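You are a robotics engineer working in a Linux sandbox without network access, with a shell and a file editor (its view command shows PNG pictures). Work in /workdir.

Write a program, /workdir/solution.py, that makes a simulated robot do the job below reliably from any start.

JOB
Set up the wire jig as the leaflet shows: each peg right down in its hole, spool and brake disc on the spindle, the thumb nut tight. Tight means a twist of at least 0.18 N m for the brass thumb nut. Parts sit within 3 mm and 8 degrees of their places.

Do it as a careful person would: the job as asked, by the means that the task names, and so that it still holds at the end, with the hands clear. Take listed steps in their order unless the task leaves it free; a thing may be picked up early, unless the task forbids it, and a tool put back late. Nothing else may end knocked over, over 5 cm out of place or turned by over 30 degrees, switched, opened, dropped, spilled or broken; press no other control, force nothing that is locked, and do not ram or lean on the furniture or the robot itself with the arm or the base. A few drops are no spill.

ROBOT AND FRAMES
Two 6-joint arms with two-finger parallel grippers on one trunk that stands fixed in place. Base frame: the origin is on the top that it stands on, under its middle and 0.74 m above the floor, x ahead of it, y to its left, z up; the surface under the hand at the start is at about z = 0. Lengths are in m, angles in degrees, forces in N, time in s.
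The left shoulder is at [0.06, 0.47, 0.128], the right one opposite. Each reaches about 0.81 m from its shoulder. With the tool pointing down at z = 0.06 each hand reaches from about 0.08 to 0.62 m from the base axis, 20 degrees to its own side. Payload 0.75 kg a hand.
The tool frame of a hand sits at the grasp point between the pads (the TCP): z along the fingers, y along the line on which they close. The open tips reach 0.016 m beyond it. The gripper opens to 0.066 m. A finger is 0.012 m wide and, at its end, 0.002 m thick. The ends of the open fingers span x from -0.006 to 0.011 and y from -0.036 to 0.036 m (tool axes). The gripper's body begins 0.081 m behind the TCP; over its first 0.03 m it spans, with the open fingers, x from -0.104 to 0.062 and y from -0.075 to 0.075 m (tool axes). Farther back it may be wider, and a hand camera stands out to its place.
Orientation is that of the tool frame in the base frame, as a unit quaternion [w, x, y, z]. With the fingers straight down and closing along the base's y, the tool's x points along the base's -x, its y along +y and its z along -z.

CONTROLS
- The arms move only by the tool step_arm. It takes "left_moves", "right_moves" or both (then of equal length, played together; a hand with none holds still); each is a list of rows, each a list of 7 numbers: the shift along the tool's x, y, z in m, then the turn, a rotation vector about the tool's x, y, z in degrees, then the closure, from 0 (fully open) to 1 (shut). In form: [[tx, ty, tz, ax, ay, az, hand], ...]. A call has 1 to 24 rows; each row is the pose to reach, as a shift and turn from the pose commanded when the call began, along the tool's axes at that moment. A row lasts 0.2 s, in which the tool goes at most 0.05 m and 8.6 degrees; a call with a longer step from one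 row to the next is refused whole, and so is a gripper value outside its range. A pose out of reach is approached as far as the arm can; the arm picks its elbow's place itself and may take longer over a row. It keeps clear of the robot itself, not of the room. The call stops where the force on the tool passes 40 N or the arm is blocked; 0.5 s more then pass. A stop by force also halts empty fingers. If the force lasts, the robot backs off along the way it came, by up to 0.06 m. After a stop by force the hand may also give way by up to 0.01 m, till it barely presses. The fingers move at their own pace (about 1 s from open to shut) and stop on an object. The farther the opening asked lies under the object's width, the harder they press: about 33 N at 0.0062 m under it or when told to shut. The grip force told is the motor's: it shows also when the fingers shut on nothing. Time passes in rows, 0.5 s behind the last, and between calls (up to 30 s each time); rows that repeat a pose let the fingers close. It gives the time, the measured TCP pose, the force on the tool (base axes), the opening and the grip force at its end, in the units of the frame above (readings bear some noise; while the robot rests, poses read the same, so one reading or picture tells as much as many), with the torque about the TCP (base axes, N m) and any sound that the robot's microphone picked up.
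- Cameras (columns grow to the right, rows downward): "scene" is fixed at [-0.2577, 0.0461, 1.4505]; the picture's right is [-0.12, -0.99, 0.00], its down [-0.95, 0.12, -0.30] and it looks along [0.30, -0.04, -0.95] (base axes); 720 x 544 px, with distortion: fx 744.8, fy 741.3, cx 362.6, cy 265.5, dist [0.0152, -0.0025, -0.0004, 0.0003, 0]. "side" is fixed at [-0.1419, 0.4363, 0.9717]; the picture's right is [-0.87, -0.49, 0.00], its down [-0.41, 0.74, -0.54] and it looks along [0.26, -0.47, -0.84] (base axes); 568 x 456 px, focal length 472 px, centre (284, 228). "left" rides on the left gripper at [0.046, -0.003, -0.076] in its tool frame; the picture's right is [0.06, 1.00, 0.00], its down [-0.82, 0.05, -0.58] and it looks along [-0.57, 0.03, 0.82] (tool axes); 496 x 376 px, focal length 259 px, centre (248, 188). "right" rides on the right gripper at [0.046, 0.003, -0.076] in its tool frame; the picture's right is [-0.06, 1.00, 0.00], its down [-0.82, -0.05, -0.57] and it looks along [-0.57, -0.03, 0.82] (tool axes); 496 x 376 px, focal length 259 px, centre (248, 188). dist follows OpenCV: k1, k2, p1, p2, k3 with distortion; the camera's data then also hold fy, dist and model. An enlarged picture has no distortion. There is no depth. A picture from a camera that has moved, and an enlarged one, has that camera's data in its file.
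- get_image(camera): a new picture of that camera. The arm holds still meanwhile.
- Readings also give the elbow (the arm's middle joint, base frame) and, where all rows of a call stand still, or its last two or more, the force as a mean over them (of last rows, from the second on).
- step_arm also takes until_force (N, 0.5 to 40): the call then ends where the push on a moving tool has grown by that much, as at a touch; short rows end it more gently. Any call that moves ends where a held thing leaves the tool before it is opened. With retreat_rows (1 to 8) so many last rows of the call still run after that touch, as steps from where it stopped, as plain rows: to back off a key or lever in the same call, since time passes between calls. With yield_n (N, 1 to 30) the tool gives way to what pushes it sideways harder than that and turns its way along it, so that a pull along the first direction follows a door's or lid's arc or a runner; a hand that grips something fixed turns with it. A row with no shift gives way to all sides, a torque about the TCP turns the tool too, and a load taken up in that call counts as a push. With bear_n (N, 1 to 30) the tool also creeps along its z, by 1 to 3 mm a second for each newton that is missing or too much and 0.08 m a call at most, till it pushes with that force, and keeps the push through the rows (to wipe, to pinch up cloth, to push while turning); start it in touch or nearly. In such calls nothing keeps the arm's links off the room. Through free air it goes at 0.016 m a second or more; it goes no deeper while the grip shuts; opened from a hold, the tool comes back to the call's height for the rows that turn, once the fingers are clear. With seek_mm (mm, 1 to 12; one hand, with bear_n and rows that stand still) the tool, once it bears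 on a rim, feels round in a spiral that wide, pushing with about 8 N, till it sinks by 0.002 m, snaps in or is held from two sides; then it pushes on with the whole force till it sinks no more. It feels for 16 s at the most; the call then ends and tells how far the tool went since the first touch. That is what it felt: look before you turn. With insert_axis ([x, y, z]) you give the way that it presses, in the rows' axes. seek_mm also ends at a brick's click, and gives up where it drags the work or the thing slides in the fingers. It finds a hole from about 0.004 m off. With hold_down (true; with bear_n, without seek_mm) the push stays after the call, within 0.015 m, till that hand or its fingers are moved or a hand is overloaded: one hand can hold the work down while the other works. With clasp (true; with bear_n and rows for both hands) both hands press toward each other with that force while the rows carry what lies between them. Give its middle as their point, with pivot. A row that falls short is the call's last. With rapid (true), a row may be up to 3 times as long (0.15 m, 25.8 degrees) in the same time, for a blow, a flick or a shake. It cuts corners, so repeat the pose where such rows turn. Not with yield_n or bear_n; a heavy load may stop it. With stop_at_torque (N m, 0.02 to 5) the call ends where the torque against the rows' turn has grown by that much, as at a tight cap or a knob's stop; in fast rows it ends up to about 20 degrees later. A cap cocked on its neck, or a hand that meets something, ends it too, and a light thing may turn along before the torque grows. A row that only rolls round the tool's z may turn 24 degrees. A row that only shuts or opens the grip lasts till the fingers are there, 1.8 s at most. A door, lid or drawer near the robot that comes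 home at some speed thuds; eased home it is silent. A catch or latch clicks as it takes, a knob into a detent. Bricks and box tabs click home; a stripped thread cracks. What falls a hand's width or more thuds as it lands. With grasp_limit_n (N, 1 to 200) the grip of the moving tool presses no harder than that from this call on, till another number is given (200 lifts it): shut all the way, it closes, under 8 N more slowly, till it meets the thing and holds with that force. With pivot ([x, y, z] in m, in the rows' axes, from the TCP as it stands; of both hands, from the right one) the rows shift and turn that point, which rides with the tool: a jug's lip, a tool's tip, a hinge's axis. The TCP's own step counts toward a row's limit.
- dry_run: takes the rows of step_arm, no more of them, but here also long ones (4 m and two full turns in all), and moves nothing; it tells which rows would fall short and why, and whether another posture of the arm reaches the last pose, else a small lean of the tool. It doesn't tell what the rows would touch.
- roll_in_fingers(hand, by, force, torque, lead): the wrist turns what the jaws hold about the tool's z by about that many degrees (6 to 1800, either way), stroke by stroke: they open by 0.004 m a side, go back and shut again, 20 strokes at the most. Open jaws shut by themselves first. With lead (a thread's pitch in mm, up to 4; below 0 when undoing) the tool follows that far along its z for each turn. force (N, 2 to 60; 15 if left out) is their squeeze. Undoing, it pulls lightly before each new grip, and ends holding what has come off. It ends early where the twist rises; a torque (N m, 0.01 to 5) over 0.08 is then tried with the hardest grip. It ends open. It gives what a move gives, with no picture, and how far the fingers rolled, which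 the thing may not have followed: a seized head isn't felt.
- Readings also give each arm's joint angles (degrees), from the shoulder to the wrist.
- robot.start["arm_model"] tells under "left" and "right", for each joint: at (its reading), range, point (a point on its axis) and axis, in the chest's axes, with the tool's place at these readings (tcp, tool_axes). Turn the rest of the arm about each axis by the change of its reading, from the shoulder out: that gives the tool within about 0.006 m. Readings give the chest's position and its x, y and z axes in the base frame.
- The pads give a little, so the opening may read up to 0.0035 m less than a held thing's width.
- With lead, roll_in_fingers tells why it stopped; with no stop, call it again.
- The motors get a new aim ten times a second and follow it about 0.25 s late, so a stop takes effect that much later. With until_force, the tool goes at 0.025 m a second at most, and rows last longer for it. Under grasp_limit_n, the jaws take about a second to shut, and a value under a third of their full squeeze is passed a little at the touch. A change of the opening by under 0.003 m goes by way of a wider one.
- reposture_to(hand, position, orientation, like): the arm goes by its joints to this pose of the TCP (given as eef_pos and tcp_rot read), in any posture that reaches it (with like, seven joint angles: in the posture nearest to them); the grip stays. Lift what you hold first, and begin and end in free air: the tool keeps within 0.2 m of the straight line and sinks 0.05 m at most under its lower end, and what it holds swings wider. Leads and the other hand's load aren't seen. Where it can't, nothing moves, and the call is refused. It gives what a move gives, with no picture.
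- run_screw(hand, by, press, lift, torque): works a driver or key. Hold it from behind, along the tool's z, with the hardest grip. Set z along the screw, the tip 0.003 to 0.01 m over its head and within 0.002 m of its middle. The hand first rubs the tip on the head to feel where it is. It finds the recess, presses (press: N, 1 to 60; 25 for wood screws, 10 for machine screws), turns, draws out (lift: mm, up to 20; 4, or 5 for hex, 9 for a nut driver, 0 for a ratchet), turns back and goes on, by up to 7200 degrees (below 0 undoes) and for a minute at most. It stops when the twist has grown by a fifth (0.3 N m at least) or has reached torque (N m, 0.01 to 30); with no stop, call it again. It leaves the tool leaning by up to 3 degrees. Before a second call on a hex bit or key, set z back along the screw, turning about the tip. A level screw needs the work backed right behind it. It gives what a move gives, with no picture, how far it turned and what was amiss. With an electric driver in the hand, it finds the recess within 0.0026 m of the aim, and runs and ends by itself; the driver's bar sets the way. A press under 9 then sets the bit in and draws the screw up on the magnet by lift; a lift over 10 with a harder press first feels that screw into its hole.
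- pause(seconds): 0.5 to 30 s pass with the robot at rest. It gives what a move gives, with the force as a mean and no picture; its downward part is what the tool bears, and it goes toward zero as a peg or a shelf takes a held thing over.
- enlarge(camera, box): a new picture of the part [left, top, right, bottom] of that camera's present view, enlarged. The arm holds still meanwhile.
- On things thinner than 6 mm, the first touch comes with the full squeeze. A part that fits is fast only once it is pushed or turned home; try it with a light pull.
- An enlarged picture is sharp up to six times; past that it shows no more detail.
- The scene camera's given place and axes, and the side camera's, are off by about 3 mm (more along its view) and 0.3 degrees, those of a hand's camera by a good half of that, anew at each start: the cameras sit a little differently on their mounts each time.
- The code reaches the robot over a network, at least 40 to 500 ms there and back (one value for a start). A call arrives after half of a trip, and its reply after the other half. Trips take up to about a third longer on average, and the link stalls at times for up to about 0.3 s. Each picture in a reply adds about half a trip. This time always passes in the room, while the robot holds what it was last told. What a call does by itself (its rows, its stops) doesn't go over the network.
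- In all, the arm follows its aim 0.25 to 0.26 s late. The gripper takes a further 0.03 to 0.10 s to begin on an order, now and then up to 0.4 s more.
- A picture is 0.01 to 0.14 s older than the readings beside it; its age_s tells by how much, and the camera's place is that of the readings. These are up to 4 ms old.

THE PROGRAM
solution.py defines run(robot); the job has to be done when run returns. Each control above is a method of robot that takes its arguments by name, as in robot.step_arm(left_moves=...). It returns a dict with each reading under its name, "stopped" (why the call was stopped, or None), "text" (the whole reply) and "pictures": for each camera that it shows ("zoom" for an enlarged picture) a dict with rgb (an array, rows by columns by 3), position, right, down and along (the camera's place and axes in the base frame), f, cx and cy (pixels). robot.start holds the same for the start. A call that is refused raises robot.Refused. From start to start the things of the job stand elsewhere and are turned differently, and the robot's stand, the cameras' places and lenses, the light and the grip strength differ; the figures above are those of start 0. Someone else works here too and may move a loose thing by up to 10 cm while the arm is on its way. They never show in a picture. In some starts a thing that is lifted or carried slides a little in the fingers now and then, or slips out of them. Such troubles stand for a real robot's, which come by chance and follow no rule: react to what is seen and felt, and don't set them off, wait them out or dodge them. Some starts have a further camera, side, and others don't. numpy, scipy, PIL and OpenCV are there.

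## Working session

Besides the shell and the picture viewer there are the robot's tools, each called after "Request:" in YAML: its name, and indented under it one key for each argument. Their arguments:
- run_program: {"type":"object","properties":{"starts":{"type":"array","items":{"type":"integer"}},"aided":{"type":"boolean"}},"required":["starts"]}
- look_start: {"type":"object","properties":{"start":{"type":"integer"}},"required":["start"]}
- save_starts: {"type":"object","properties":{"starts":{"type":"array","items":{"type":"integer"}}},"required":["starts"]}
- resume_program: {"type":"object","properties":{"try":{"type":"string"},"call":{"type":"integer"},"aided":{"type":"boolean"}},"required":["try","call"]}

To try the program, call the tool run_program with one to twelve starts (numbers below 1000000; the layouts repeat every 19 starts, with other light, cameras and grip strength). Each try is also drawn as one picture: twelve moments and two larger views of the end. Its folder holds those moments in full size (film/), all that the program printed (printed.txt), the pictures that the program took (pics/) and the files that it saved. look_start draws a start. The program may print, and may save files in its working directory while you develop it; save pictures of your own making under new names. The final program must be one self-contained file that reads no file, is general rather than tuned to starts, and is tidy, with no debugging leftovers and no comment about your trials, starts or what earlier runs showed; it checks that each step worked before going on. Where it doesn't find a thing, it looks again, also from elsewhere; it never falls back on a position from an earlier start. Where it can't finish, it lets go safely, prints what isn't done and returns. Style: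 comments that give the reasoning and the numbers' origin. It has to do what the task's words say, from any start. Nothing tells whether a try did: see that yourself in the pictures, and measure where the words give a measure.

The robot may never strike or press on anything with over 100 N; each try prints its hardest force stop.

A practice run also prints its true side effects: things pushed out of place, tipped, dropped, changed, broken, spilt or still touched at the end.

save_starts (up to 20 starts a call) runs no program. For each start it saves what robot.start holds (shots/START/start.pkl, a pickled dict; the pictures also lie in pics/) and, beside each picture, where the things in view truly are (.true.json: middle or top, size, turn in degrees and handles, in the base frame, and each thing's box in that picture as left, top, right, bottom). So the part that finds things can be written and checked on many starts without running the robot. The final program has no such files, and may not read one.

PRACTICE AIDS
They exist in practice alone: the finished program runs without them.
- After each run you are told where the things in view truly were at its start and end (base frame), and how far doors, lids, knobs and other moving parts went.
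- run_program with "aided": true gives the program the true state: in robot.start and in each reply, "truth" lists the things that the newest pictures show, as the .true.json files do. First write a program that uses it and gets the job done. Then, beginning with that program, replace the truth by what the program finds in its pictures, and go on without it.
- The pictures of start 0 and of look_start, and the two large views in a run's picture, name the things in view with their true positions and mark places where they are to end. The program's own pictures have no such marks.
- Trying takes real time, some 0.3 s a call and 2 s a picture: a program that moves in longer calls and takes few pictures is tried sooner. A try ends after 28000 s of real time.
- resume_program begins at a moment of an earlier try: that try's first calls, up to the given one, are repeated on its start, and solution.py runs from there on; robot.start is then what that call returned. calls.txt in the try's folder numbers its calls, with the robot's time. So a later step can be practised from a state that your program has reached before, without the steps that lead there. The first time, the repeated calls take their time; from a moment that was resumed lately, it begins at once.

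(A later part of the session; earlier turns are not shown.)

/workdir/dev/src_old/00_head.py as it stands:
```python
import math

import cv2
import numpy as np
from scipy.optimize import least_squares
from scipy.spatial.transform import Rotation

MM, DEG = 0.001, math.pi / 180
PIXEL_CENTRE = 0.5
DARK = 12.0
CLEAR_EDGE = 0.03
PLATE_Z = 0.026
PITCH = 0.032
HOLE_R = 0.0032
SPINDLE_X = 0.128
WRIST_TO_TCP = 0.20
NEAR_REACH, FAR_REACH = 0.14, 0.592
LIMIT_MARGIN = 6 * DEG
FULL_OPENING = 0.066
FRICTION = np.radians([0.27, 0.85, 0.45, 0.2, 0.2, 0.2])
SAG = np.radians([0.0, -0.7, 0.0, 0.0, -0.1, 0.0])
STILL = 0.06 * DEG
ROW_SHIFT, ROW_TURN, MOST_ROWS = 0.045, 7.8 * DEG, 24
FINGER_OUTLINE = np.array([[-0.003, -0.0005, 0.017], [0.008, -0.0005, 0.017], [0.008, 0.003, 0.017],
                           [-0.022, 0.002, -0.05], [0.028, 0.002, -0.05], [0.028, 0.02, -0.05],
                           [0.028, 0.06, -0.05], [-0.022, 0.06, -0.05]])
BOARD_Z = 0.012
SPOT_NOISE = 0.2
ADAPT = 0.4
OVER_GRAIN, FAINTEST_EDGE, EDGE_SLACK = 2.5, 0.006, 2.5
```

```bash
cd /workdir; cat dev/src/00_head.py dev/src/10_geom.py dev/src/20_view.py dev/src/22_solid.py
```

```text
import math
from collections import namedtuple

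import cv2
import numpy as np
from scipy.optimize import least_squares
from scipy.spatial.transform import Rotation

MM, DEG = 0.001, math.pi / 180
PIXEL_CENTRE = 0.5
DARK = 12.0
CLEAR_EDGE = 0.03
PLATE_Z = 0.026
PITCH = 0.032
HOLE_R = 0.0032
SPINDLE_X = 0.128
WRIST_TO_TCP = 0.20
NEAR_REACH, FAR_REACH = 0.14, 0.592
LIMIT_MARGIN = 6 * DEG
FULL_OPENING = 0.066
FRICTION = np.radians([0.27, 0.53, 0.47, 0.19, 0.16, 0.28])
SAG = np.radians([0.0, -0.7, 0.0, 0.0, -0.1, 0.0])
STILL = 0.06 * DEG
ROW_SHIFT, ROW_TURN, MOST_ROWS = 0.045, 7.8 * DEG, 24
FINGER_OUTLINE = np.array([[-0.003, -0.0005, 0.017], [0.008, -0.0005, 0.017], [0.008, 0.003, 0.017],
                           [-0.022, 0.002, -0.05], [0.028, 0.002, -0.05], [0.028, 0.02, -0.05],
                           [0.028, 0.06, -0.05], [-0.022, 0.06, -0.05]])
BOARD_Z = 0.013
SPOT_NOISE = 0.2
ADAPT = 0.4
OVER_GRAIN, FAINTEST_EDGE = 2.5, 0.006
LEAFLET_SCORE = 0.45
BLOCK_Z, BLOCK_HALF = 0.021, 0.075
COLLAR_Z = 0.018
THREAD_RUN, THREAD_PITCH = 0.007, 0.00125
AREA = np.array([[-0.10, -0.60], [0.68, 0.60]])
WORTH_A_LOOK, LIKELY, SURE = 0.36, 0.45, 0.55
PAD = np.array([0.0025, 0.0, 0.012])
HOVER = 0.05
MOST_DABS = 48
DOWN = 0.002
UP = np.array([0.0, 0.0, 1.0])


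def rot(v):
    """Rotation matrix of a rotation vector (Rodrigues' formula)."""
    x, y, z = v
    a = math.sqrt(x * x + y * y + z * z)
    if a < 1e-12:
        return np.eye(3)
    k = np.array([[0, -z, y], [z, 0, -x], [-y, x, 0]]) / a
    return np.eye(3) + math.sin(a) * k + (1 - math.cos(a)) * k @ k


def rotvec(R):
    return Rotation.from_matrix(R).as_rotvec()


def pose(R, p):
    T = np.eye(4)
    T[:3, :3], T[:3, 3] = R, p
    return T


def inverse(T):
    return pose(T[:3, :3].T, -T[:3, :3].T @ T[:3, 3])


def apply(T, points):
    return np.asarray(points) @ T[:3, :3].T + T[:3, 3]


def shifted(T, d):
    return pose(T[:3, :3], T[:3, 3] + d)


def unit(v):
    return np.asarray(v, float) / np.linalg.norm(v)


def heading(angle):
    return np.array([math.cos(angle), math.sin(angle), 0.0])


def wrap(angle):
    return (angle + math.pi) % (2 * math.pi) - math.pi


def at_height(p, z):
    return np.array([p[0], p[1], z])


def apart(a, b):
    """Level distance of two points."""
    return math.hypot(a[0] - b[0], a[1] - b[1])


def angle_between(a, b):
    return math.acos(np.clip(unit(a) @ unit(b), -1, 1))


def fingers_down(yaw, lean=0.0):
    """Tool axes with the camera looking along `yaw`; a positive lean points the
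    fingers that way too, so that the camera's side is the lower one."""
    return rot([0, 0, yaw]) @ rot([0, -lean, 0]) @ np.diag([-1.0, 1.0, -1.0])


def between(A, B, t):
    w = rotvec(B[:3, :3] @ A[:3, :3].T)
    return pose(rot(w * t) @ A[:3, :3], A[:3, 3] + t * (B[:3, 3] - A[:3, 3]))


def spin(angle):
    return pose(rot([0, 0, angle]), np.zeros(3))


def upright(place):
    return pose(np.eye(3), place)


def box_points(low, high, spacing):
    ticks = [np.linspace(a, b, math.ceil((b - a) / spacing) + 1) for a, b in zip(low, high)]
    return np.stack(np.meshgrid(*ticks), -1).reshape(-1, 3)
class View:
    """A picture with its camera. T is the camera's pose: right, down, along, place."""

    def __init__(self, picture):
        self.rgb = np.asarray(picture["rgb"])
        self.f = np.array([picture["f"], picture.get("fy", picture["f"])], float)
        self.c = np.array([picture["cx"], picture["cy"]], float) - PIXEL_CENTRE
        self.radial = np.asarray(picture.get("dist", [0, 0]), float)[:2]
        axes = np.array([picture["right"], picture["down"], picture["along"]]).T
        self.T = pose(Rotation.from_matrix(axes).as_matrix(), picture["position"])
        self.size = np.array(self.rgb.shape[1::-1])
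        self.hidden = np.zeros(self.rgb.shape[:2], np.uint8)

    @property
    def eye(self):
        return self.T[:3, 3]

    def pixels(self):
        return np.stack(np.meshgrid(*map(np.arange, self.size)), -1)

    def project(self, points):
        X = (np.asarray(points) - self.eye) @ self.T[:3, :3]
        n = X[..., :2] / np.maximum(X[..., 2:], 1e-4)
        if self.radial.any():
            r2 = np.minimum((n ** 2).sum(-1, keepdims=True), 1.0)
            n = n * (1 + self.radial[0] * r2 + self.radial[1] * r2 ** 2)
        return n * self.f + self.c

    def on_level(self, uv, z):
        """Where the rays of these pixels meet the height z (pictures without distortion)."""
        n = (np.asarray(uv, float) - self.c) / self.f
        d = np.concatenate([n, np.ones_like(n[..., :1])], -1) @ self.T[:3, :3].T
        return self.eye + d * (z - self.eye[2]) / np.minimum(d[..., 2:], -1e-3)

    def shows(self, uv, margin=2):
        """Which pixels lie in the picture and not behind the hand's own fingers."""
        inside = ((uv >= margin) & (uv <= self.size - 1 - margin)).all(-1)
        ij = np.clip(uv, 0, self.size - 1).round().astype(int)
        return inside & (self.hidden[ij[..., 1], ij[..., 0]] == 0)

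    def sample(self, uv, image=None):
        uv = np.asarray(uv, np.float32)
        grid = uv if uv.ndim == 3 else uv.reshape(1, -1, 2)
        out = cv2.remap(self.rgb if image is None else image, grid, None, cv2.INTER_LINEAR,
                        borderMode=cv2.BORDER_REPLICATE)
        return out.reshape(uv.shape[:-1] + out.shape[2:]).astype(np.float32)

    def colours(self, points):
        return self.sample(self.project(points)) + 1

    def box_round(self, points):
        """The box, of the picture's own shape, that holds these points."""
        uv = self.project(points).reshape(-1, 2)
        lo, hi = uv.min(0), uv.max(0)
        half = self.size / 2 * np.clip(((hi - lo) / self.size).max(), 1 / 6, 1)
        mid = np.clip((lo + hi) / 2, half, self.size - half)
        return [float(v) for v in (*(mid - half), *(mid + half))]


def from_above(views, low, high, step):
    """Views of one fixed camera, joined and redrawn as if it looked straight down. A level
    circle is then a circle of one size wherever it lies; a pixel is `step` wide on the table."""
    eye = views[0].eye
    w, h = (round((high[k] - low[k]) / step) for k in (0, 1))
    plan = View(dict(rgb=np.zeros((h, w, 3), np.float32), f=eye[2] / step, position=eye,
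                     cx=(eye[0] - low[0]) / step, cy=(high[1] - eye[1]) / step,
                     right=[1, 0, 0], down=[0, -1, 0], along=[0, 0, -1]))
    table, seen = plan.on_level(plan.pixels(), 0.0), np.zeros((h, w), bool)
    for view in views:
        uv = view.project(table)
        part, rgb = view.shows(uv), view.sample(uv)
        both = part & seen
        if both.sum() > 500:    # each picture has an exposure of its own
            rgb *= np.median((plan.rgb[both] + 1) / (rgb[both] + 1), axis=0)
        plan.rgb[part] = rgb[part]
        seen |= part
    plan.hidden[~seen] = 1
    return plan
class Solid:
    """A turned part. Its profile, as (radius, height) in mm, runs from the middle of the top
    face down the outside; height 0 is the face that it rests on. `bore` is the radius of the
    hole's mouth in the top face, `grip` the height at which the pads take it."""

    def __init__(self, name, profile, bore=0.0, grip=9):
        self.name, self.profile, self.bore, self.grip = name, np.array(profile) * MM, bore * MM, grip * MM
        self.radius, self.height = self.profile.max(0)
        self.tip = np.array([0, 0, self.profile[-1, 1]])
        self.middle, self.span = UP * self.height / 2, self.height / 2

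    def corners(self, T, margin):
        r = self.radius + margin
        return apply(T, [[x, y, z] for x in (-r, r) for y in (-r, r)
                         for z in (self.tip[2] - margin, self.height + margin)])

    def outline(self, eye):
        """Points on the edges that show from `eye`, and the edges' directions (own frame)."""
        steps = np.diff(self.profile, axis=0)
        normals = np.c_[-steps[:, 1], steps[:, 0]]
        points, tangents = [], []
        rims = [(*self.profile[k], normals[k - 1:k + 1]) for k in range(1, len(steps))]
        if self.bore:
            rims.append((self.bore, self.height, normals[:1]))
        for r, z, faces in rims:
            a = np.linspace(0, 2 * math.pi, int(12 + r / (0.5 * MM)), endpoint=False)
            out = np.c_[np.cos(a), np.sin(a), 0 * a]
            facing = faces[:, :1] * (out @ eye - r) + faces[:, 1:] * (eye[2] - z) > 0
            points += list((r * out + z * UP)[facing.any(0)])
            tangents += list(np.cross(UP, out)[facing.any(0)])
        level = math.hypot(*eye[:2])
        for (r, z), (dr, dz) in zip(self.profile, steps):
            if dr == 0 and dz < -4 * MM and level > r:      # a long side: its two flanks show
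                for sign in (1, -1):
                    out = heading(math.atan2(eye[1], eye[0]) + sign * math.acos(r / level))
                    heights = np.arange(z - MM, z + dz, -2 * MM)
                    points += [r * out + h * UP for h in heights]
                    tangents += [UP] * len(heights)
        points, clear = np.array(points), np.ones(len(points), bool)
        slices = np.vstack([self.profile[:-1] + steps * k / 8 for k in range(8)])
        for r, z in slices:     # another slice of the part may lie between a point and the eye
            t = (z - points[:, 2]) / (eye[2] - points[:, 2])
            crossing = points + t[:, None] * (eye - points)
            clear &= (t < 1e-3) | (t > 1) | (np.hypot(*crossing[:, :2].T) > r - 0.1 * MM)
        return points[clear], np.array(tangents)[clear]


class Drawing:
    """Flat polygons, with their corners in mm, to be fitted like a Solid."""

    def __init__(self, polygons, spacing):
        self.points, self.tangents = [], []
        for polygon in polygons:
            corners = np.c_[polygon, np.zeros(len(polygon))] * MM
            for a, b in zip(corners, np.roll(corners, -1, axis=0)):
                n = round(np.linalg.norm(b - a) / spacing)
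                self.points += [a + (b - a) * (k + 0.5) / n for k in range(n)]
                self.tangents += [unit(b - a)] * n
        self.points, self.tangents = np.array(self.points), np.array(self.tangents)
        self.middle, self.span = self.points.mean(0), self.points.std(0).max()

    def outline(self, eye):
        return self.points, self.tangents


def rectangle(left, bottom, right, top):
    return [(left, bottom), (right, bottom), (right, top), (left, top)]


def peg(name, radius):
    return Solid(name, [(0, 18), (radius - 1, 18), (radius, 16.9), (radius, 0), (2.8, 0), (2.8, -10), (2, -11), (0, -11)])


BLACK, RED, WHITE = peg("black peg", 12), peg("red peg", 9), peg("white peg", 6)
SPOOL = Solid("spool", [(0, 26), (28, 26), (28, 23), (26.5, 23), (26.5, 3), (28, 3), (28, 0), (0, 0)], bore=4.3, grip=15)
OTHER_SPOOL = Solid("spare spool", [(0, 26), (30, 26), (30, 23), (28, 23), (28, 3), (30, 3), (30, 0), (0, 0)], bore=4.3)
DISC = Solid("brake disc", [(0, 10), (17, 10), (18, 8.9), (18, 0), (0, 0)], bore=5.4, grip=7.5)
NUT = Solid("thumb nut", [(0, 14), (12.8, 14), (13.7, 13), (13.7, 3.5), (7, 3.5), (7, 0), (0, 0)], bore=4.2, grip=10)
SPINDLE = Solid("spindle", [(0, 52), (4, 52), (4, 0), (0, 0)])
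PEGS = (BLACK, RED, WHITE)
```

```bash
cd /workdir; cat dev/src/23_edges.py dev/src/25_jig.py dev/src/26_leaflet.py
```

```text
class Edges:
    """For each pixel of a view and each of 12 directions, how far the next edge of that
    direction is (directional chamfer matching). Steps of log brightness count, as they are
    the same in light and shade."""

    def __init__(self, view, blur=1.2):
        self.view, self.slack = view, 2 * blur
        soft = np.log(cv2.GaussianBlur(view.rgb.astype(np.float32), (0, 0), blur) + DARK)
        gx, gy = (cv2.Sobel(soft, cv2.CV_32F, *d, scale=0.125) for d in ((1, 0), (0, 1)))
        xx, yy, xy = (gx * gx).mean(2), (gy * gy).mean(2), (gx * gy).mean(2)
        angle = 0.5 * np.arctan2(2 * xy, xx - yy)
        strength = np.sqrt(0.5 * (xx + yy + np.hypot(xx - yy, 2 * xy)))
        # An edge is a ridge of the gradient that stands out from the grain round it.
        coarse = np.clip(strength[::3, ::3] * 5000, 0, 255).astype(np.uint8)
        grain = cv2.resize(cv2.medianBlur(coarse, 15), tuple(view.size)) / 5000
        edge = strength > np.maximum(OVER_GRAIN * grain, FAINTEST_EDGE / blur)
        edge &= cv2.dilate(view.hidden, np.ones((7, 7), np.uint8)) == 0
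        normal = np.stack([np.cos(angle), np.sin(angle)], -1)
        for sign in (1, -1):
            edge &= strength >= view.sample(view.pixels() + sign * normal, strength)
        self.far = np.empty((12, *edge.shape), np.float32)
        for k in range(12):     # a doubled angle is the same for both senses of an edge
            others = ~edge | (np.abs(wrap(2 * angle - k * math.pi / 6)) > 40 * DEG)
            self.far[k] = cv2.distanceTransform(others.astype(np.uint8), cv2.DIST_L2, 3)

    def trace(self, shape, T):
        """The shape's edge points that show in the pose T, and their directions' numbers."""
        points, tangents = shape.outline(apply(inverse(T), self.view.eye))
        uv = self.view.project(apply(T, points))
        du, dv = (self.view.project(apply(T, points + 0.1 * MM * tangents)) - uv).T
        # A rim seen edge-on crowds its points; one to each 1.5 mm of the picture is kept.
        _, kept = np.unique((uv / (15 * np.hypot(du, dv).max())).round(), axis=0, return_index=True)
        return points[kept], np.round(np.arctan2(du, -dv)[kept] / math.pi * 12).astype(int) % 12

    def fit(self, shape, T, reach, axes=np.eye(3)):
        """(score from 0 to 1, pose) of the shape's best pose near T. `reach` gives how far it
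        may be shifted along, and turned about, the columns of `axes`. A random search that
        narrows round its best finds."""
        view, dice = self.view, np.random.default_rng(0)
        reach, middle = np.asarray(reach, float), apply(T, shape.middle)
        stray = (reach[:3].max() + reach[3:].max() * shape.span) * view.f[0] / np.linalg.norm(middle - view.eye)
        best, found = np.zeros((1, 6)), T
        for level in range(7):
            points, ways = self.trace(shape, found)
            width, count = (0.4 * 0.5 ** level, 40) if level else (1, int(np.clip(stray ** 2, 200, 3000)))
            tries = best[:, None] + width * dice.uniform(-1, 1, (len(best), count, 6))
            tries = np.vstack([best, tries.reshape(-1, 6)]).clip(-1, 1)
            R = Rotation.from_rotvec((tries[:, 3:] * reach[3:]) @ axes.T).as_matrix()
            shift = middle + (tries[:, :3] * reach[:3]) @ axes.T
            uv = view.project((apply(T, points) - middle) @ R.transpose(0, 2, 1) + shift[:, None])
            j, i = np.moveaxis(np.clip(uv, 0, view.size - 1).round().astype(int), -1, 0)
            shows = view.shows(uv)
            near = np.clip(1 - self.far[ways, i, j] / max(self.slack, 0.15 * width * stray), 0, 1)
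            score = (near * shows).sum(1) / np.maximum(shows.sum(1), 0.7 * len(points))
            order = np.argsort(0.01 * (tries ** 2 * (reach > 0)).sum(1) - score)[:20]
            best, k = tries[order], order[0]
            found = pose(R[k] @ T[:3, :3], R[k] @ (T[:3, 3] - middle) + shift[k])
        # A straight edge matches much of a small shape, so its worst direction counts as well.
        weights = np.cos((ways - np.arange(12)[:, None]) * math.pi / 12) ** 4 * shows[k]
        return math.sqrt(score[k] * (weights @ near[k] / (weights.sum(1) + 1e-6)).min()), found

    def search(self, shape, poses, allowed, most):
        """In a view from above: the best places for the shape, turned and raised as in one of
        `poses`, where the mask `allowed` is set."""
        view = self.view
        near = [cv2.convertScaleAbs(np.clip(1 - far / (1.25 * self.slack), 0, 1), alpha=255) for far in self.far]
        (w, h), best, which = view.size, np.zeros(allowed.shape, np.float32), np.zeros(allowed.shape, np.uint8)
        for k, T in enumerate(poses):
            T = shifted(T, at_height(view.eye - apply(T, shape.middle), 0))     # right under the camera
            points, ways = self.trace(shape, T)
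            offsets = (view.project(apply(T, points)) - view.c).round().astype(int)
            marks = np.unique(np.c_[offsets, ways], axis=0)
            total = np.zeros((h, w), np.uint16)
            for dx, dy, way in marks[(np.abs(marks[:, :2]) < view.size).all(1)]:
                total[max(-dy, 0):h - max(dy, 0), max(-dx, 0):w - max(dx, 0)] += \
                    near[way][max(dy, 0):h - max(-dy, 0), max(dx, 0):w - max(-dx, 0)]
            score = total * np.float32(1 / len(marks))
            which[score > best] = k
            best = np.maximum(best, score)
        best[~allowed], found = 0, []
        for _ in range(most):
            _, top, _, (j, i) = cv2.minMaxLoc(best)
            if top > 0:
                T = poses[which[i, j]]
                middle = apply(T, shape.middle)
                found.append(shifted(T, view.on_level([j, i], middle[2]) - middle))
                cv2.circle(best, (j, i), int(np.abs(offsets).max()), 0, -1)
        return found
GRID = np.array([[i * PITCH, j * PITCH, 0.0] for j in range(-2, 3) for i in range(-2, 3)])


def dark_spots(rgb, size):
    """Middles of the roundish spots, up to `size` pixels wide, that are much darker than
    what lies round them."""
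    grey = cv2.GaussianBlur(np.asarray(rgb, np.float32).mean(2), (0, 0), 0.7)
    n = 2 * int(size) + 1
    ground = cv2.morphologyEx(grey, cv2.MORPH_CLOSE, cv2.getStructuringElement(cv2.MORPH_ELLIPSE, (n, n)))
    dark = ((grey < 0.65 * ground) & (ground > 35)).astype(np.uint8)
    _, labels, stats, middles = cv2.connectedComponentsWithStats(dark)
    spots = []
    for k, (x, y, w, h, area) in enumerate(stats):
        if k and area >= 6 and x > 0 and y > 0 and x + w < grey.shape[1] and y + h < grey.shape[0]:
            spread = np.linalg.eigvalsh(np.cov(np.nonzero(labels[y:y + h, x:x + w] == k), bias=True)) + 1 / 12
            full = 4 * math.pi * math.sqrt(spread[0] * spread[1])    # an ellipse's area
            if area > 0.93 * full and spread[0] > 0.1 * spread[1]:
                spots.append([*middles[k], 4 * math.sqrt(spread[1])])
    return np.array(spots).reshape(-1, 3)


def match(points, marks, tolerance):
    """Index pairs of the points that have a mark within the tolerance, and of those marks."""
    if not len(points) or not len(marks):
        return np.zeros(0, int), np.zeros(0, int)
    d = np.linalg.norm(points[:, None, :2] - marks[None, :, :2], axis=2)
    near = np.nonzero(d.min(1) < tolerance)[0]
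    return near, d.argmin(1)[near]


def fit_lattice(marks, pitch, nodes, tolerance):
    """The level pose that lays most of the nodes on marks, and how many those are."""
    best, count = None, 0
    for middle in marks:
        d = marks - middle
        for step in d[np.abs(np.hypot(d[:, 0], d[:, 1]) - pitch) < tolerance]:
            R = rot([0, 0, math.atan2(step[1], step[0])])
            for node in nodes:
                T = pose(R, middle - R @ node)
                n = len(match(apply(T, nodes), marks, 2 * tolerance)[0])
                if n > count:
                    best, count = T, n
        if count == len(nodes):
            break
    for _ in range(2 if best is not None else 0):
        i, j = match(apply(best, nodes), marks, 2 * tolerance)
        a, b = nodes[i] - nodes[i].mean(0), marks[j] - marks[j].mean(0)
        R = rot([0, 0, math.atan2(np.cross(a, b)[:, 2].sum(), (a * b).sum())])
        best, count = pose(R, marks[j].mean(0) - R @ nodes[i].mean(0)), len(i)
    return best, count


def find_jig(plan):
    """The plate's pose (x towards the spindle, origin in its middle hole), or None."""
    size = 2 * HOLE_R * plan.f[0] / (plan.eye[2] - PLATE_Z)
    spots = dark_spots(plan.rgb, 1.2 * size)
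    spots = spots[np.abs(spots[:, 2] / size - 1) < 0.4]
    marks = plan.on_level(spots[:, :2], PLATE_Z)
    # Only spots with two neighbours a pitch away can be holes.
    d = np.linalg.norm(marks[:, None] - marks[None], axis=2)
    T, count = fit_lattice(marks[(np.abs(d - PITCH) < 1.5 * MM).sum(1) >= 2], PITCH, GRID, 1.5 * MM)
    if count < 21:      # with fewer, a whole row might be missing
        return None
    # The brown board shows beside the plate on the spindle's side only.
    board = [[x, y, BOARD_Z - PLATE_Z] for x in (0.115, 0.135, 0.15) for y in (-0.06, -0.045, 0.045, 0.06)]

    def brownness(T):
        rgb = plan.colours(apply(T, board))
        return np.median(rgb[:, 0] / rgb[:, 2])

    return max((T @ pose(rot([0, 0, k * math.pi / 2]), [0, 0, 0]) for k in range(4)), key=brownness)


def camera_from_holes(view, holes, doubt):
    """The camera's true pose from the plate's holes, with its weight (inverse covariance), or
    None. view.T is the guess; where it puts the holes may be wrong by `doubt`."""
    spots = dark_spots(view.rgb, 0.06 * view.f[0])
    spots = spots[view.shows(spots[:, :2])]
    marks = view.on_level(spots[:, :2], PLATE_Z)
    width = spots[:, 2] / view.f[0] * ((marks - view.eye) @ view.T[:3, 2])
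    sized = (width > HOLE_R) & (width < 3.2 * HOLE_R)
    spots, marks, guess = spots[sized, :2], marks[sized], view.T
    loose = np.r_[[doubt] * 3, [doubt / 0.25] * 3]

    def place(x):
        view.T = pose(rot(x[3:]) @ guess[:3, :3], guess[:3, 3] + x[:3])

    def misfit(x, i, j):
        place(x)
        return np.r_[(view.project(holes[j]) - spots[i]).ravel() / SPOT_NOISE, x / loose]

    shifts = [np.zeros(3)]
    if doubt > PITCH / 4 and len(marks):    # any hole near the most central spot may be its own
        mark = marks[np.linalg.norm(marks - np.median(marks, 0), axis=1).argmin()]
        shifts = [hole - mark for hole in holes if apart(hole, mark) < 2 * doubt]
    best, top = None, 0
    for shift in shifts:
        x, fit = np.r_[shift, 0, 0, 0], None
        for tolerance in (min(PITCH / 4, 2 * doubt), 3 * MM, MM):
            place(x)
            i, j = match(view.on_level(spots, PLATE_Z), holes, tolerance)
            if len(i) < 3:
                fit = None
                break
            fit = least_squares(misfit, x, args=(i, j), loss="soft_l1", f_scale=2, x_scale=loose)
            x = fit.x
        if fit is not None:
            place(x)
            # Holes that should show and don't speak against a fit that is off by a row.
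            score = len(i) - 0.5 * (view.shows(view.project(holes), 8).sum() - len(i)) * (len(shifts) > 1)
            if score > top:
                J = fit.jac[:-6]
                best, top = (view.T, J.T @ J, len(i)), score
    view.T = guess
    if best is None or (len(shifts) > 1 and top < 8):
        return None
    # However sharp the picture, the readings beside it have their rounding and noise.
    C, H, count = best
    noise = np.diag(np.r_[[0.15 * MM] * 3, [0.05 * DEG] * 3] ** -2)
    return C, H - H @ np.linalg.solve(H + noise, H), count
# The leaflet is an A3 sheet that leans back by 30 degrees. Its frame: the origin in the middle
# of its lower edge, x to the right, y up the sheet. Drawn here, in mm: its border and its three
# dark pictures of the board. The last of them is the one "from above".
LEAFLET_SLOPE, LEAFLET_Z = 60 * DEG, 0.009
PANEL_LINES = [rectangle(85.8, 10, 182.6, 78), rectangle(91, 13.5, 153, 74.8)]
PANEL = Drawing(PANEL_LINES, 3 * MM)
LEAFLET = Drawing([rectangle(-210, 0, 210, 297), PANEL_LINES[0],
                   [(-40.6, 85.5), (55.4, 69.3), (40.6, 10), (-55.8, 27)],
                   [(-175.6, 260.3), (-78.8, 244), (-93.6, 185.4), (-190.4, 202)]], 15 * MM)
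PANEL_MIDDLE, PANEL_SCALE = np.array([0.122, 0.0442, 0.0]), 0.361


def find_leaflet(view):
    """The leaflet's pose, or None. It stands ahead of the robot and faces it."""
    edges, R = Edges(view, blur=0.8), rot([0, 0, -math.pi / 2]) @ rot([LEAFLET_SLOPE, 0, 0])
    finds = [edges.fit(LEAFLET, pose(R, [x, y, LEAFLET_Z]), [0.05, 0.05, 0, 0, 0, 20 * DEG])
             for x in np.arange(0.27, 0.62, 0.08) for y in np.arange(-0.24, 0.25, 0.08)]
    score, T = edges.fit(LEAFLET, max(finds, key=lambda f: f[0])[1], [0.01, 0.01, 0.006, 0, 0, 2 * DEG])
    dbg('leaflet', score, sorted(round(float(f[0]), 2) for f in finds)[-4:])  # DBG
    return T if score > LEAFLET_SCORE else None


def read_pattern(view, leaflet):
    """{hole's number: kind of peg} from the picture "from above", or None if it isn't clear."""
    score, T = Edges(view).fit(PANEL, leaflet, [0.015, 0.015, 0.015, 0, 0, 3 * DEG], leaflet[:3, :3])
    ring = np.array([heading(k * math.pi / 4) for k in range(8)])
    pattern = {}
    for hole, node in enumerate(PANEL_MIDDLE + PANEL_SCALE * GRID):
        # Printed radii in mm: a hole 1.1, a white peg 2.2, a red one 3.2, a black one 4.3.
        core, rim, plate = (np.median(view.colours(apply(T, node + r * MM * ring)), 0) for r in (0.5, 2.7, 5.5))
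        core, rim = core / plate, rim / plate
        NODES.append((core, rim))  # DBG
        if rim[0] > 1.5 * rim[1]:
            pattern[hole] = RED
        elif rim.mean() < 0.6 and core.mean() < 0.6:
            pattern[hole] = BLACK
        elif core.mean() > 1.15:
            pattern[hole] = WHITE
        elif core.mean() > 0.95 or rim.mean() < 0.8:    # no empty hole either
            return None
    dbg('panel', score)  # DBG
    return pattern if score > 0.4 and pattern else None
```

```bash
cd /workdir; cat dev/src/27_bench.py
```

```text
BLOCK = Drawing([rectangle(-75, -75, 75, 75)], 6 * MM)
BLOCK_HOLES = box_points([-0.05, -0.05, 0], [0.05, 0.05, 0], 0.05)


class Part:
    def __init__(self, kind, T, score=1.0):
        self.kind, self.T, self.score = kind, T, score

    @property
    def middle(self):
        return apply(self.T, self.kind.middle)

    @property
    def on_side(self):
        return abs(self.T[2, 2]) < 0.5

    def overlaps(self, other):
        return apart(self.middle, other.middle) < 0.9 * (self.kind.radius + other.kind.radius)


def distinct(parts):
    """The parts by falling score, without those that overlap a better one."""
    kept = []
    for part in sorted(parts, key=lambda part: -part.score):
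        if not any(map(part.overlaps, kept)):
            kept.append(part)
    return kept


def lying(kind, way, place):
    """The pose of a part on its side at `place` on the ground, its top towards `way`."""
    R = rot([0, 0, way]) @ rot([0, math.pi / 2, 0])
    return pose(R, np.asarray(place) + kind.radius * UP - R @ kind.middle)


def on_head(kind, place):
    return pose(rot([math.pi, 0, 0]), np.asarray(place) + kind.height * UP)


def coloured_like(view, kind, T):
    """Whether the colour at that pose fits the kind. The limits are wide, for colour casts
    and for gleams, which make black grey and brass white."""
    ring = np.array([heading(k * math.pi / 8) for k in range(16)])
    height = kind.height - 2 * MM if abs(T[2, 2]) > 0.5 and kind not in PEGS else kind.height / 2
    r, g, b = np.median(view.colours(apply(T, 0.65 * kind.radius * ring + height * UP)), 0)
    around = np.median(view.colours(apply(T, kind.middle) + (kind.radius + 15 * MM) * ring).mean(1))
    light, grey = (r + g + b) / 3 / around, max(r, g, b) < 1.5 * min(r, g, b) + 8
    COL[:] = [r, g, b, light]  # DBG
    return {BLACK: grey and light < 1.0, SPOOL: grey and light < 1.2, OTHER_SPOOL: grey and light < 1.2,
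            WHITE: grey and light > 0.35,
            RED: r > 1.3 * g and b > 0.65 * g, DISC: b > 1.2 * r,
            NUT: g > 0.65 * r and (r > 1.3 * b or light > 1.0)}[kind]


def refit(edges, kind, T, reach):
    """The best find of a part that rests as at the pose T, within `reach` of it."""
    score, T = edges.fit(kind, T, [reach, reach, 0, 0, 0, 25 * DEG * (abs(T[2, 2]) < 0.5)])
    return Part(kind, T, score * coloured_like(edges.view, kind, T))


def box_gap(points, T, low, high):
    """Signed distances of points from a box."""
    local = apply(inverse(T), points)
    d = np.maximum(low - local, local - high)
    return np.linalg.norm(np.maximum(d, 0), axis=1) + np.minimum(d.max(1), 0)


def post_gap(points, T, radius, bottom, top):
    """Signed distances of points from a cylinder round the z axis of T."""
    x, y, z = apply(inverse(T), points).T
    side, end = np.hypot(x, y) - radius, np.maximum(bottom - z, z - top)
    return np.hypot(np.maximum(side, 0), np.maximum(end, 0)) + np.minimum(np.maximum(side, end), 0)


class Bench:
    """What stands on the table, as far as it has been seen."""

    def __init__(self, shoulders):
        self.jig = self.leaflet = self.block = None
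        self.loose, self.fitted = [], []
        # The trunk is a pole on a foot; each arm stands on a drum on a flat plate.
        self.posts = [(np.eye(4), 0.022, 0, 1), (np.eye(4), 0.05, 0, 0.06)]
        for shoulder in shoulders:
            foot = pose(np.eye(3), at_height(shoulder, 0))
            self.posts += [(foot, 0.058, 0, 0.17), (foot, 0.105, 0, 0.02)]

    @property
    def holes(self):
        return apply(self.jig, GRID)

    @property
    def spindle(self):
        return pose(np.eye(3), at_height(apply(self.jig, [SPINDLE_X, 0, 0]), COLLAR_Z))

    def slabs(self):
        """The plate, the peg block and the jig's board as boxes, the highest first."""
        slabs = []
        if self.jig is not None:
            slabs += [(self.jig, [-0.086, -0.086, -1], [0.086, 0.086, 0]),
                      (self.jig, [-0.100, -0.100, -1], [0.168, 0.092, BOARD_Z - PLATE_Z])]
        if self.block is not None:
            slabs.insert(1, (self.block, [-BLOCK_HALF, -BLOCK_HALF, -1], [BLOCK_HALF, BLOCK_HALF, 0]))
        return slabs

    def gaps(self, points, but=(), slabs=True):
        """Each point's distance from the nearest thing on the table, the parts `but` left out."""
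        gaps = [box_gap(points, *slab) for slab in self.slabs() if slabs]
        gaps += [post_gap(points, *post) for post in self.posts]
        gaps += [post_gap(points, part.T, part.kind.radius, part.kind.tip[2], part.kind.height)
                 for part in self.loose + self.fitted if part not in but]
        if self.jig is not None:
            gaps.append(post_gap(points, self.spindle, 0.005, 0, SPINDLE.height))
        if self.leaflet is not None:
            gaps.append(box_gap(points, self.leaflet, [-0.215, -0.01, -0.2], [0.215, 0.3, 0.004]))
        return np.min(gaps, axis=0)

    def level(self, place):
        """The height of the ground there."""
        for frame, low, high in self.slabs():
            if box_gap(at_height(place, 0)[None], frame, low, high)[0] < 0:
                return frame[2, 3] + high[2]
        return 0.0

    def rest(self, view, kind, T):
        """A pose found on the table's level, moved along the line of sight onto what is there.
        A peg stands in a hole only, so one that isn't on the plate is in the block."""
        middle = apply(T, kind.middle)
        pixel = view.project(middle)
        level = self.level(view.on_level(pixel, middle[2] + BLOCK_Z))
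        if kind in PEGS and T[2, 2] > 0.5:
            level = max(level, BLOCK_Z)
        return shifted(T, view.on_level(pixel, middle[2] + level) - middle)

    def clearings(self, near):
        """Places on the table to set a part down, the roomiest first; 9 cm is room enough."""
        spots = box_points([0.14, -0.34, 0], [0.44, 0.34, 0], 0.04)
        room = np.minimum(self.gaps(spots), 0.09) - 0.1 * np.linalg.norm(spots - near, axis=1)
        return spots[np.argsort(-room)]

    def open_ground(self, plan):
        """The pixels of a view from above in which a loose part might show."""
        mask = 1 - plan.hidden
        if self.leaflet is not None:
            sheet = plan.project(apply(self.leaflet, [[x, y, 0] for x in (-0.21, 0.21) for y in (0, 0.297)]))
            cv2.fillConvexPoly(mask, cv2.convexHull(sheet.clip(-2e4, 2e4).astype(np.int32)), 0)
        taken = [(T[:3, 3], radius) for T, radius, _, _ in self.posts]
        taken += [(part.middle, part.kind.radius) for part in self.fitted] + [(self.spindle[:3, 3], 0.012)]
        for place, radius in taken:
            cv2.circle(mask, [int(v) for v in plan.project(place)], int(radius * plan.f[0] / plan.eye[2]), 0, -1)
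        return mask > 0

    def spot_block(self, edges):
        """The peg block's pose, or None. Pegs in its 3 x 3 holes speak for a find."""
        poses = [pose(rot([0, 0, k * 2 * DEG]), BLOCK_Z * UP) for k in range(45)]
        pegs = np.array([part.middle for part in self.loose if part.kind in PEGS])
        best, top = None, 0.56
        for T in edges.search(BLOCK, poses, self.open_ground(edges.view), 4):
            score, T = edges.fit(BLOCK, T, [3 * MM, 3 * MM, 0, 0, 0, 2 * DEG])
            score += 0.05 * len(match(apply(T, BLOCK_HOLES), pegs, 4 * MM)[0])
            dbg('block', score, T[:3, 3] * 1e3)  # DBG
            if score > top and apart(T[:3, 3], self.jig[:3, 3]) > 2 * BLOCK_HALF:
                best, top = T, score
        return best

    def spot(self, edges, kind, poses):
        """The parts of a kind that a view from above seems to show in one of these poses."""
        view, parts = edges.view, []
        for T in edges.search(kind, poses, self.open_ground(view), 14):
            reach = 0.5 * kind.height       # seen askew, its foot may have been taken for its top
            score, T = edges.fit(kind, self.rest(view, kind, T), [reach, reach, 0, 0, 0, (len(poses) > 1) * 15 * DEG])
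            ok = coloured_like(view, kind, T); SPOTS.append((kind, len(poses), score, T, ok, list(COL)))  # DBG
            part = Part(kind, T, score)
            if score > WORTH_A_LOOK and coloured_like(view, kind, T) and not any(map(part.overlaps, self.fitted)):
                parts.append(part)
        return parts

    def take_in(self, plan, wanted):
        """Bring the loose things up to date from a view from above. `wanted` lists the kinds
        still to be fitted, one entry a part; where too few stand, fallen ones are sought."""
        edges = Edges(plan, blur=1.0)
        unseen = [part for part in self.loose if not plan.shows(plan.project(part.middle), 30)]
        kinds = sorted(set(wanted), key=wanted.index)
        found = [part for kind in kinds + [OTHER_SPOOL] * (SPOOL in kinds) for part in self.spot(edges, kind, [np.eye(4)])]
        self.loose = distinct(unseen + found)
        block = self.spot_block(edges)
        self.block = self.block if block is None else block
        for kind in kinds:
            if sum(part.kind is kind and part.score > SURE for part in self.loose) < wanted.count(kind):
                found = self.spot(edges, kind, [lying(kind, k * math.pi / 12, np.zeros(3)) for k in range(24)])
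                self.loose = distinct(self.loose + found + self.spot(edges, kind, [on_head(kind, np.zeros(3))]))
        dbg('loose', *[f'{p.kind.name[:3]}{p.score:.2f}({p.middle[0]*1e3:.0f},{p.middle[1]*1e3:.0f},{p.T[2,2]:.0f})' for p in self.loose])  # DBG

    def identify(self, edges, part, reach):
        """The part as a close view shows it within `reach` of where it was thought to be, or
        None. Unless it is clearly found as it was, its other ways of resting are tried."""
        kind, ground = part.kind, at_height(part.middle, self.level(part.middle))
        finds = [refit(edges, kind, part.T, reach)]
        if kind in (*PEGS, NUT) and not part.on_side:       # only a pin or boss tells which way up it is
            finds.append(refit(edges, kind, on_head(kind, ground) if part.T[2, 2] > 0 else upright(ground), reach))
        if max(find.score for find in finds) < SURE:
            finds += [refit(edges, kind, lying(kind, k * math.pi / 4, ground), reach) for k in range(8)]
            if kind not in PEGS or ground[2] > 0:
                finds.append(refit(edges, kind, upright(ground), reach))
        best = max(finds, key=lambda find: find.score)
        dbg('identify', kind.name, np.array([f.score for f in finds]), (best.middle - part.middle) * 1e3)  # DBG
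        return best if best.score > LIKELY else None
```

```bash
cd /workdir; cat dev/src/30_arm.py
```

```text
class Chain:
    """The arm's kinematics as the motors read them, from robot.start["arm_model"]."""

    def __init__(self, start, side):
        model = start["arm_model"][side]
        self.used = [k for k, axis in enumerate(model["axis"]) if any(axis)]
        chest = pose(np.array(start["chest axes"]).T, start["chest position"])
        self.at = np.radians(model["at"])[self.used]
        self.limits = np.radians(model["range"])[self.used]
        self.points = apply(chest, np.array(model["point"])[self.used])
        self.axes = [unit(chest[:3, :3] @ model["axis"][k]) for k in self.used]
        axes = Rotation.from_matrix(np.array(model["tool_axes"]).T).as_matrix()
        self.tool = chest @ pose(axes, model["tcp"])
        self.shoulder = self.points[1]

    def frames(self, q):
        """The tool's pose, and a point on each joint's axis with that axis."""
        G, points, axes = np.eye(4), [], []
        for axis, point, turn in zip(self.axes, self.points, q - self.at):
            axes.append(G[:3, :3] @ axis)
            points.append(G[:3, :3] @ point + G[:3, 3])
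            R = rot(axis * turn)
            G = G @ pose(R, point - R @ point)
        return G @ self.tool, np.array(points), np.array(axes)

    def forward(self, q):
        return self.frames(q)[0]

    def solve(self, T, q):
        """Joint angles near q that give the pose T, or None (Newton's method)."""
        for _ in range(25):
            F, points, axes = self.frames(q)
            error = np.r_[T[:3, 3] - F[:3, 3], rotvec(T[:3, :3] @ F[:3, :3].T)]
            if np.abs(error).max() < 1e-5:
                return q
            J = np.vstack([np.cross(axes, F[:3, 3] - points).T, axes.T])
            step = np.linalg.solve(J.T @ J + 1e-6 * np.eye(6), J.T @ error)
            q = q + step * min(1, 0.5 / np.abs(step).max())
        return None

    def posture(self, T):
        """The elbow-up posture for the pose T, or None if it isn't well within reach."""
        wrist = T[:3, 3] - WRIST_TO_TCP * T[:3, 2]
        if not NEAR_REACH < np.linalg.norm(wrist - self.shoulder) < FAR_REACH:
            return None
        q = np.radians([0.0, 10.0, 85.0, 0.0, 85.0, 0.0])
        for joint, way in ((0, wrist - self.shoulder), (5, -T[:3, 0])):
            F, _, axes = self.frames(q)
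            now = F[:3, 3] - self.shoulder if joint == 0 else -F[:3, 0]
            q[joint] += wrap(math.atan2(way[1], way[0]) - math.atan2(now[1], now[0])) * np.sign(axes[joint][2])
        q = self.solve(T, q)
        return None if q is None else wrap(q)

    def allows(self, q, margin):
        """Whether the joints are that far from their limits, and the wrist isn't near straight,
        where two of its joints would swing wildly."""
        return (q > self.limits[:, 0] + margin).all() and (q < self.limits[:, 1] - margin).all() and q[4] > 8 * DEG + margin


class Arm:
    """One arm. All poses that go in and out are true ones, in the jig's world: the
    difference from the readings is learnt from what the hand's camera sees."""

    # Spread of the unknowns: 6 joint zeros, the camera's place and turn on the hand, the
    # arm's place in the scene camera's world, and the droop of 4 joints per metre of lever.
    PRIOR = np.r_[[3 * DEG] * 6, [2 * MM] * 3, [0.2 * DEG] * 3, 10 * MM, 10 * MM, 2 * MM,
                  1.5 * DEG, 1.5 * DEG, 3 * DEG, 3 * DEG]

    def __init__(self, robot, side):
        self.robot, self.side = robot, side
        self.chain = Chain(robot.start, side)
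        self.mount = inverse(self.chain.tool) @ View(robot.start["pictures"][side]).T
        self.errors, self.sightings = np.zeros(len(self.PRIOR)), []
        self.note(robot.start)
        self.aim, self.friction, self.rested = self.q + SAG, FRICTION, False
        self.closure = 1 - self.width / FULL_OPENING
        self.blank = robot.start["pictures"][side]

    def note(self, reply):
        """Keep the readings of a reply. The pose is told more finely than the joints."""
        self.reply, side = reply, self.side
        w, x, y, z = reply[side + "_tcp_rot"]
        T = pose(Rotation.from_quat([x, y, z, w]).as_matrix(), reply[side + "_eef_pos"])
        told = np.radians(reply[side + "_joint angles"])[self.chain.used]
        fine = self.chain.solve(T, told)
        self.q = told if fine is None or np.abs(fine - told).max() > DEG else fine
        self.width = reply[side + "_grip_width"]
        return reply

    # ---- readings and truth

    def levers(self, q):
        """The lever of the hand's weight about each of the four middle joints."""
        T, points, axes = self.chain.frames(q)
        return np.cross(axes, T[:3, 3] - 0.6 * WRIST_TO_TCP * T[:3, 2] - points)[1:5, 2]

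    def joint_errors(self, q):
        return self.errors[:6] + np.r_[0, self.errors[15:] * self.levers(q), 0]

    def true_pose(self, q):
        return shifted(self.chain.forward(q + self.joint_errors(q)), self.errors[12:15])

    @property
    def T(self):
        return self.true_pose(self.q)

    @property
    def camera(self):
        """The camera's true pose in the tool's frame."""
        return pose(rot(self.errors[9:12]) @ self.mount[:3, :3], self.mount[:3, 3] + self.errors[6:9])

    def joints_for(self, T, near=None):
        """The joint readings at which the tool truly has the pose T, or None."""
        T = shifted(T, -self.errors[12:15])
        q = self.chain.posture(T) if near is None else self.chain.solve(T, near + self.joint_errors(near))
        if q is None:
            return None
        q = q - self.joint_errors(q - self.joint_errors(q))
        return q if self.chain.allows(q, LIMIT_MARGIN if near is None else DEG) else None

    def learn(self, C, weight):
        """Take in that the camera now truly has the pose C; `weight` is the inverse of that
        pose's covariance. All sightings so far are fitted anew (Gauss-Newton)."""
        self.sightings.append((self.q.copy(), self.levers(self.q), C, weight))
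        for _ in range(3):
            H, g = np.diag(self.PRIOR ** -2), -self.errors * self.PRIOR ** -2
            for q, levers, seen, W in self.sightings:
                T, points, axes = self.chain.frames(q + self.errors[:6] + np.r_[0, self.errors[15:] * levers, 0])
                model = T @ self.camera
                J = np.zeros((6, len(g)))
                J[:, :6] = np.vstack([np.cross(axes, model[:3, 3] - points).T, axes.T])
                J[:3, 6:9] = J[3:, 9:12] = T[:3, :3]
                J[:3, 12:15] = np.eye(3)
                J[:, 15:] = J[:, 1:5] * levers
                miss = np.r_[seen[:3, 3] - model[:3, 3] - self.errors[12:15],
                             rotvec(seen[:3, :3] @ model[:3, :3].T)]
                H, g = H + J.T @ W @ J, g + J.T @ W @ miss
            self.errors = self.errors + np.linalg.solve(H, g)

    # ---- seeing

    def frame(self, picture):
        """A View of a picture of this hand, at the camera's true pose, the fingers masked."""
        view = View(picture)
        view.T = self.camera
        for sign in (1, -1):
            outline = view.project(FINGER_OUTLINE * [1, sign, 1] + [0, sign * self.width / 2, 0])
            cv2.fillConvexPoly(view.hidden, cv2.convexHull(outline.clip(-2e4, 2e4).astype(np.int32)), 1)
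        view.T = self.T @ self.camera
        return view

    def look(self, box=None):
        """A new picture; with a box, that part of it enlarged."""
        if not self.rested:
            self.note(self.robot.pause(seconds=0.5))    # the joints creep a little after a move
            self.rested = True
        if box is None:
            picture = self.robot.get_image(camera=self.side)["pictures"][self.side]
        else:
            picture = self.robot.enlarge(camera=self.side, box=box)["pictures"]["zoom"]
        view = self.frame(picture)
        keep_view(self, view, picture)  # DBG
        return view

    # ---- moving

    def send(self, aims, **options):
        """One step_arm call through these joint aims. Rows count from the pose last commanded."""
        origin = inverse(self.chain.forward(self.aim))
        rows = []
        for aim in aims:
            D = origin @ self.chain.forward(aim)
            rows.append([float(v) for v in (*D[:3, 3], *np.degrees(rotvec(D[:3, :3])), self.closure)])
        before = self.q
        reply = self.note(self.robot.step_arm(**{self.side + "_moves": rows}, **options))
        self.rested = False
        keep_move(self, before, aims, options)  # DBG
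        self.aim = np.array(aims[-1])
        if reply["stopped"]:
            self.aim = self.q.copy()      # a stop makes the measured pose the commanded one
            raise Trouble(f"the {self.side} arm was stopped: {reply['stopped']}")

    def rows_between(self, a, b):
        """Aims from a to b, halved till each step fits in a row."""
        D = inverse(self.chain.forward(a)) @ self.chain.forward(b)
        if np.linalg.norm(D[:3, 3]) < ROW_SHIFT and np.linalg.norm(rotvec(D[:3, :3])) < ROW_TURN:
            return [b]
        return self.rows_between(a, (a + b) / 2) + self.rows_between((a + b) / 2, b)

    def follow(self, path, free=True):
        """Move through these joint readings. A joint moves only once its aim leads it by its
        friction, so each aim is put that far ahead, in the way that the joint has to go."""
        aims, aim, q = [], self.aim.copy(), self.q.copy()
        way, run = np.zeros(6), np.zeros(6)
        for goal in path:
            moving = np.abs(goal - q) > STILL
            new = np.where(moving, np.sign(goal - q), way)
            run = np.where(new == way, run, 0) + np.where(moving, np.abs(goal - q), 0)
            way, q = new, np.where(moving, goal, q)
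            ahead = q + SAG + way * self.friction
            aims += self.rows_between(aim, ahead)
            aim = ahead
        for k in range(0, len(aims), MOST_ROWS):
            self.send(aims[k:k + MOST_ROWS])
        if free:
            # The commanded pose is never told; a joint's miss shows how far the reckoning is off.
            self.aim = self.aim + ADAPT * (self.q - q)
            beyond = np.clip((self.q - q) * way, -0.5 * DEG, 0.5 * DEG) * (run > 0.5 * DEG)
            self.friction = np.clip(self.friction - 0.04 * beyond, 0.5 * FRICTION, 2 * FRICTION)

    def line(self, goals, step):
        """Joint readings along straight lines through these true poses, a row per `step`."""
        path, A, q = [], self.T, self.q
        for B in goals:
            n = max(1, math.ceil(np.linalg.norm(A[:3, 3] - B[:3, 3]) / step),
                    math.ceil(np.linalg.norm(rotvec(A[:3, :3].T @ B[:3, :3])) / (0.7 * ROW_TURN)))
            for k in range(n):
                q = self.joints_for(between(A, B, (k + 1) / n), q)
                if q is None:
                    raise Trouble("the arm doesn't reach there")
                path.append(q)
            A = B
        return path

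    def slide(self, *goals, step=0.015, free=True):
        self.follow(self.line(goals, step), free)

    def miss(self, goal, point):
        """How far a point of the tool is from where the goal pose has it."""
        return apply(goal, point) - apply(self.T, point)

    def settle(self, goal, point, tolerance, tries=4):
        """Correct until a point of the tool is where the goal pose has it, within `tolerance`
        sideways and twice that in height."""
        for _ in range(tries):
            miss = self.miss(goal, point)
            if math.hypot(*miss[:2]) < tolerance and abs(miss[2]) < 2 * tolerance:
                break
            self.slide(goal)

    def grip(self, width, **options):
        """Open or shut the fingers to that width, with the arm still."""
        self.closure = float(np.clip(1 - width / FULL_OPENING, 0, 1))
        self.send([self.aim] * 2, **options)

    def relax(self):
        """Stop pressing: aim each joint at where it is."""
        self.send(self.rows_between(self.aim, self.q + SAG) + [self.q + SAG])

    def roll(self, angle):
        """Turn the wrist alone to that reading; gives the twist on it, as a mean at rest."""
        aim = np.r_[self.aim[:5], angle]
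        rows = math.ceil(abs(angle - self.aim[5]) / (22 * DEG))     # such a row may turn 24 degrees
        self.send([*np.linspace(self.aim, aim, rows + 1)[1:], aim, aim])
        return self.reply[self.side + "_ft_torque"][2]


class Trouble(Exception):
    """A step didn't work; the caller lets go safely and tries again."""
```

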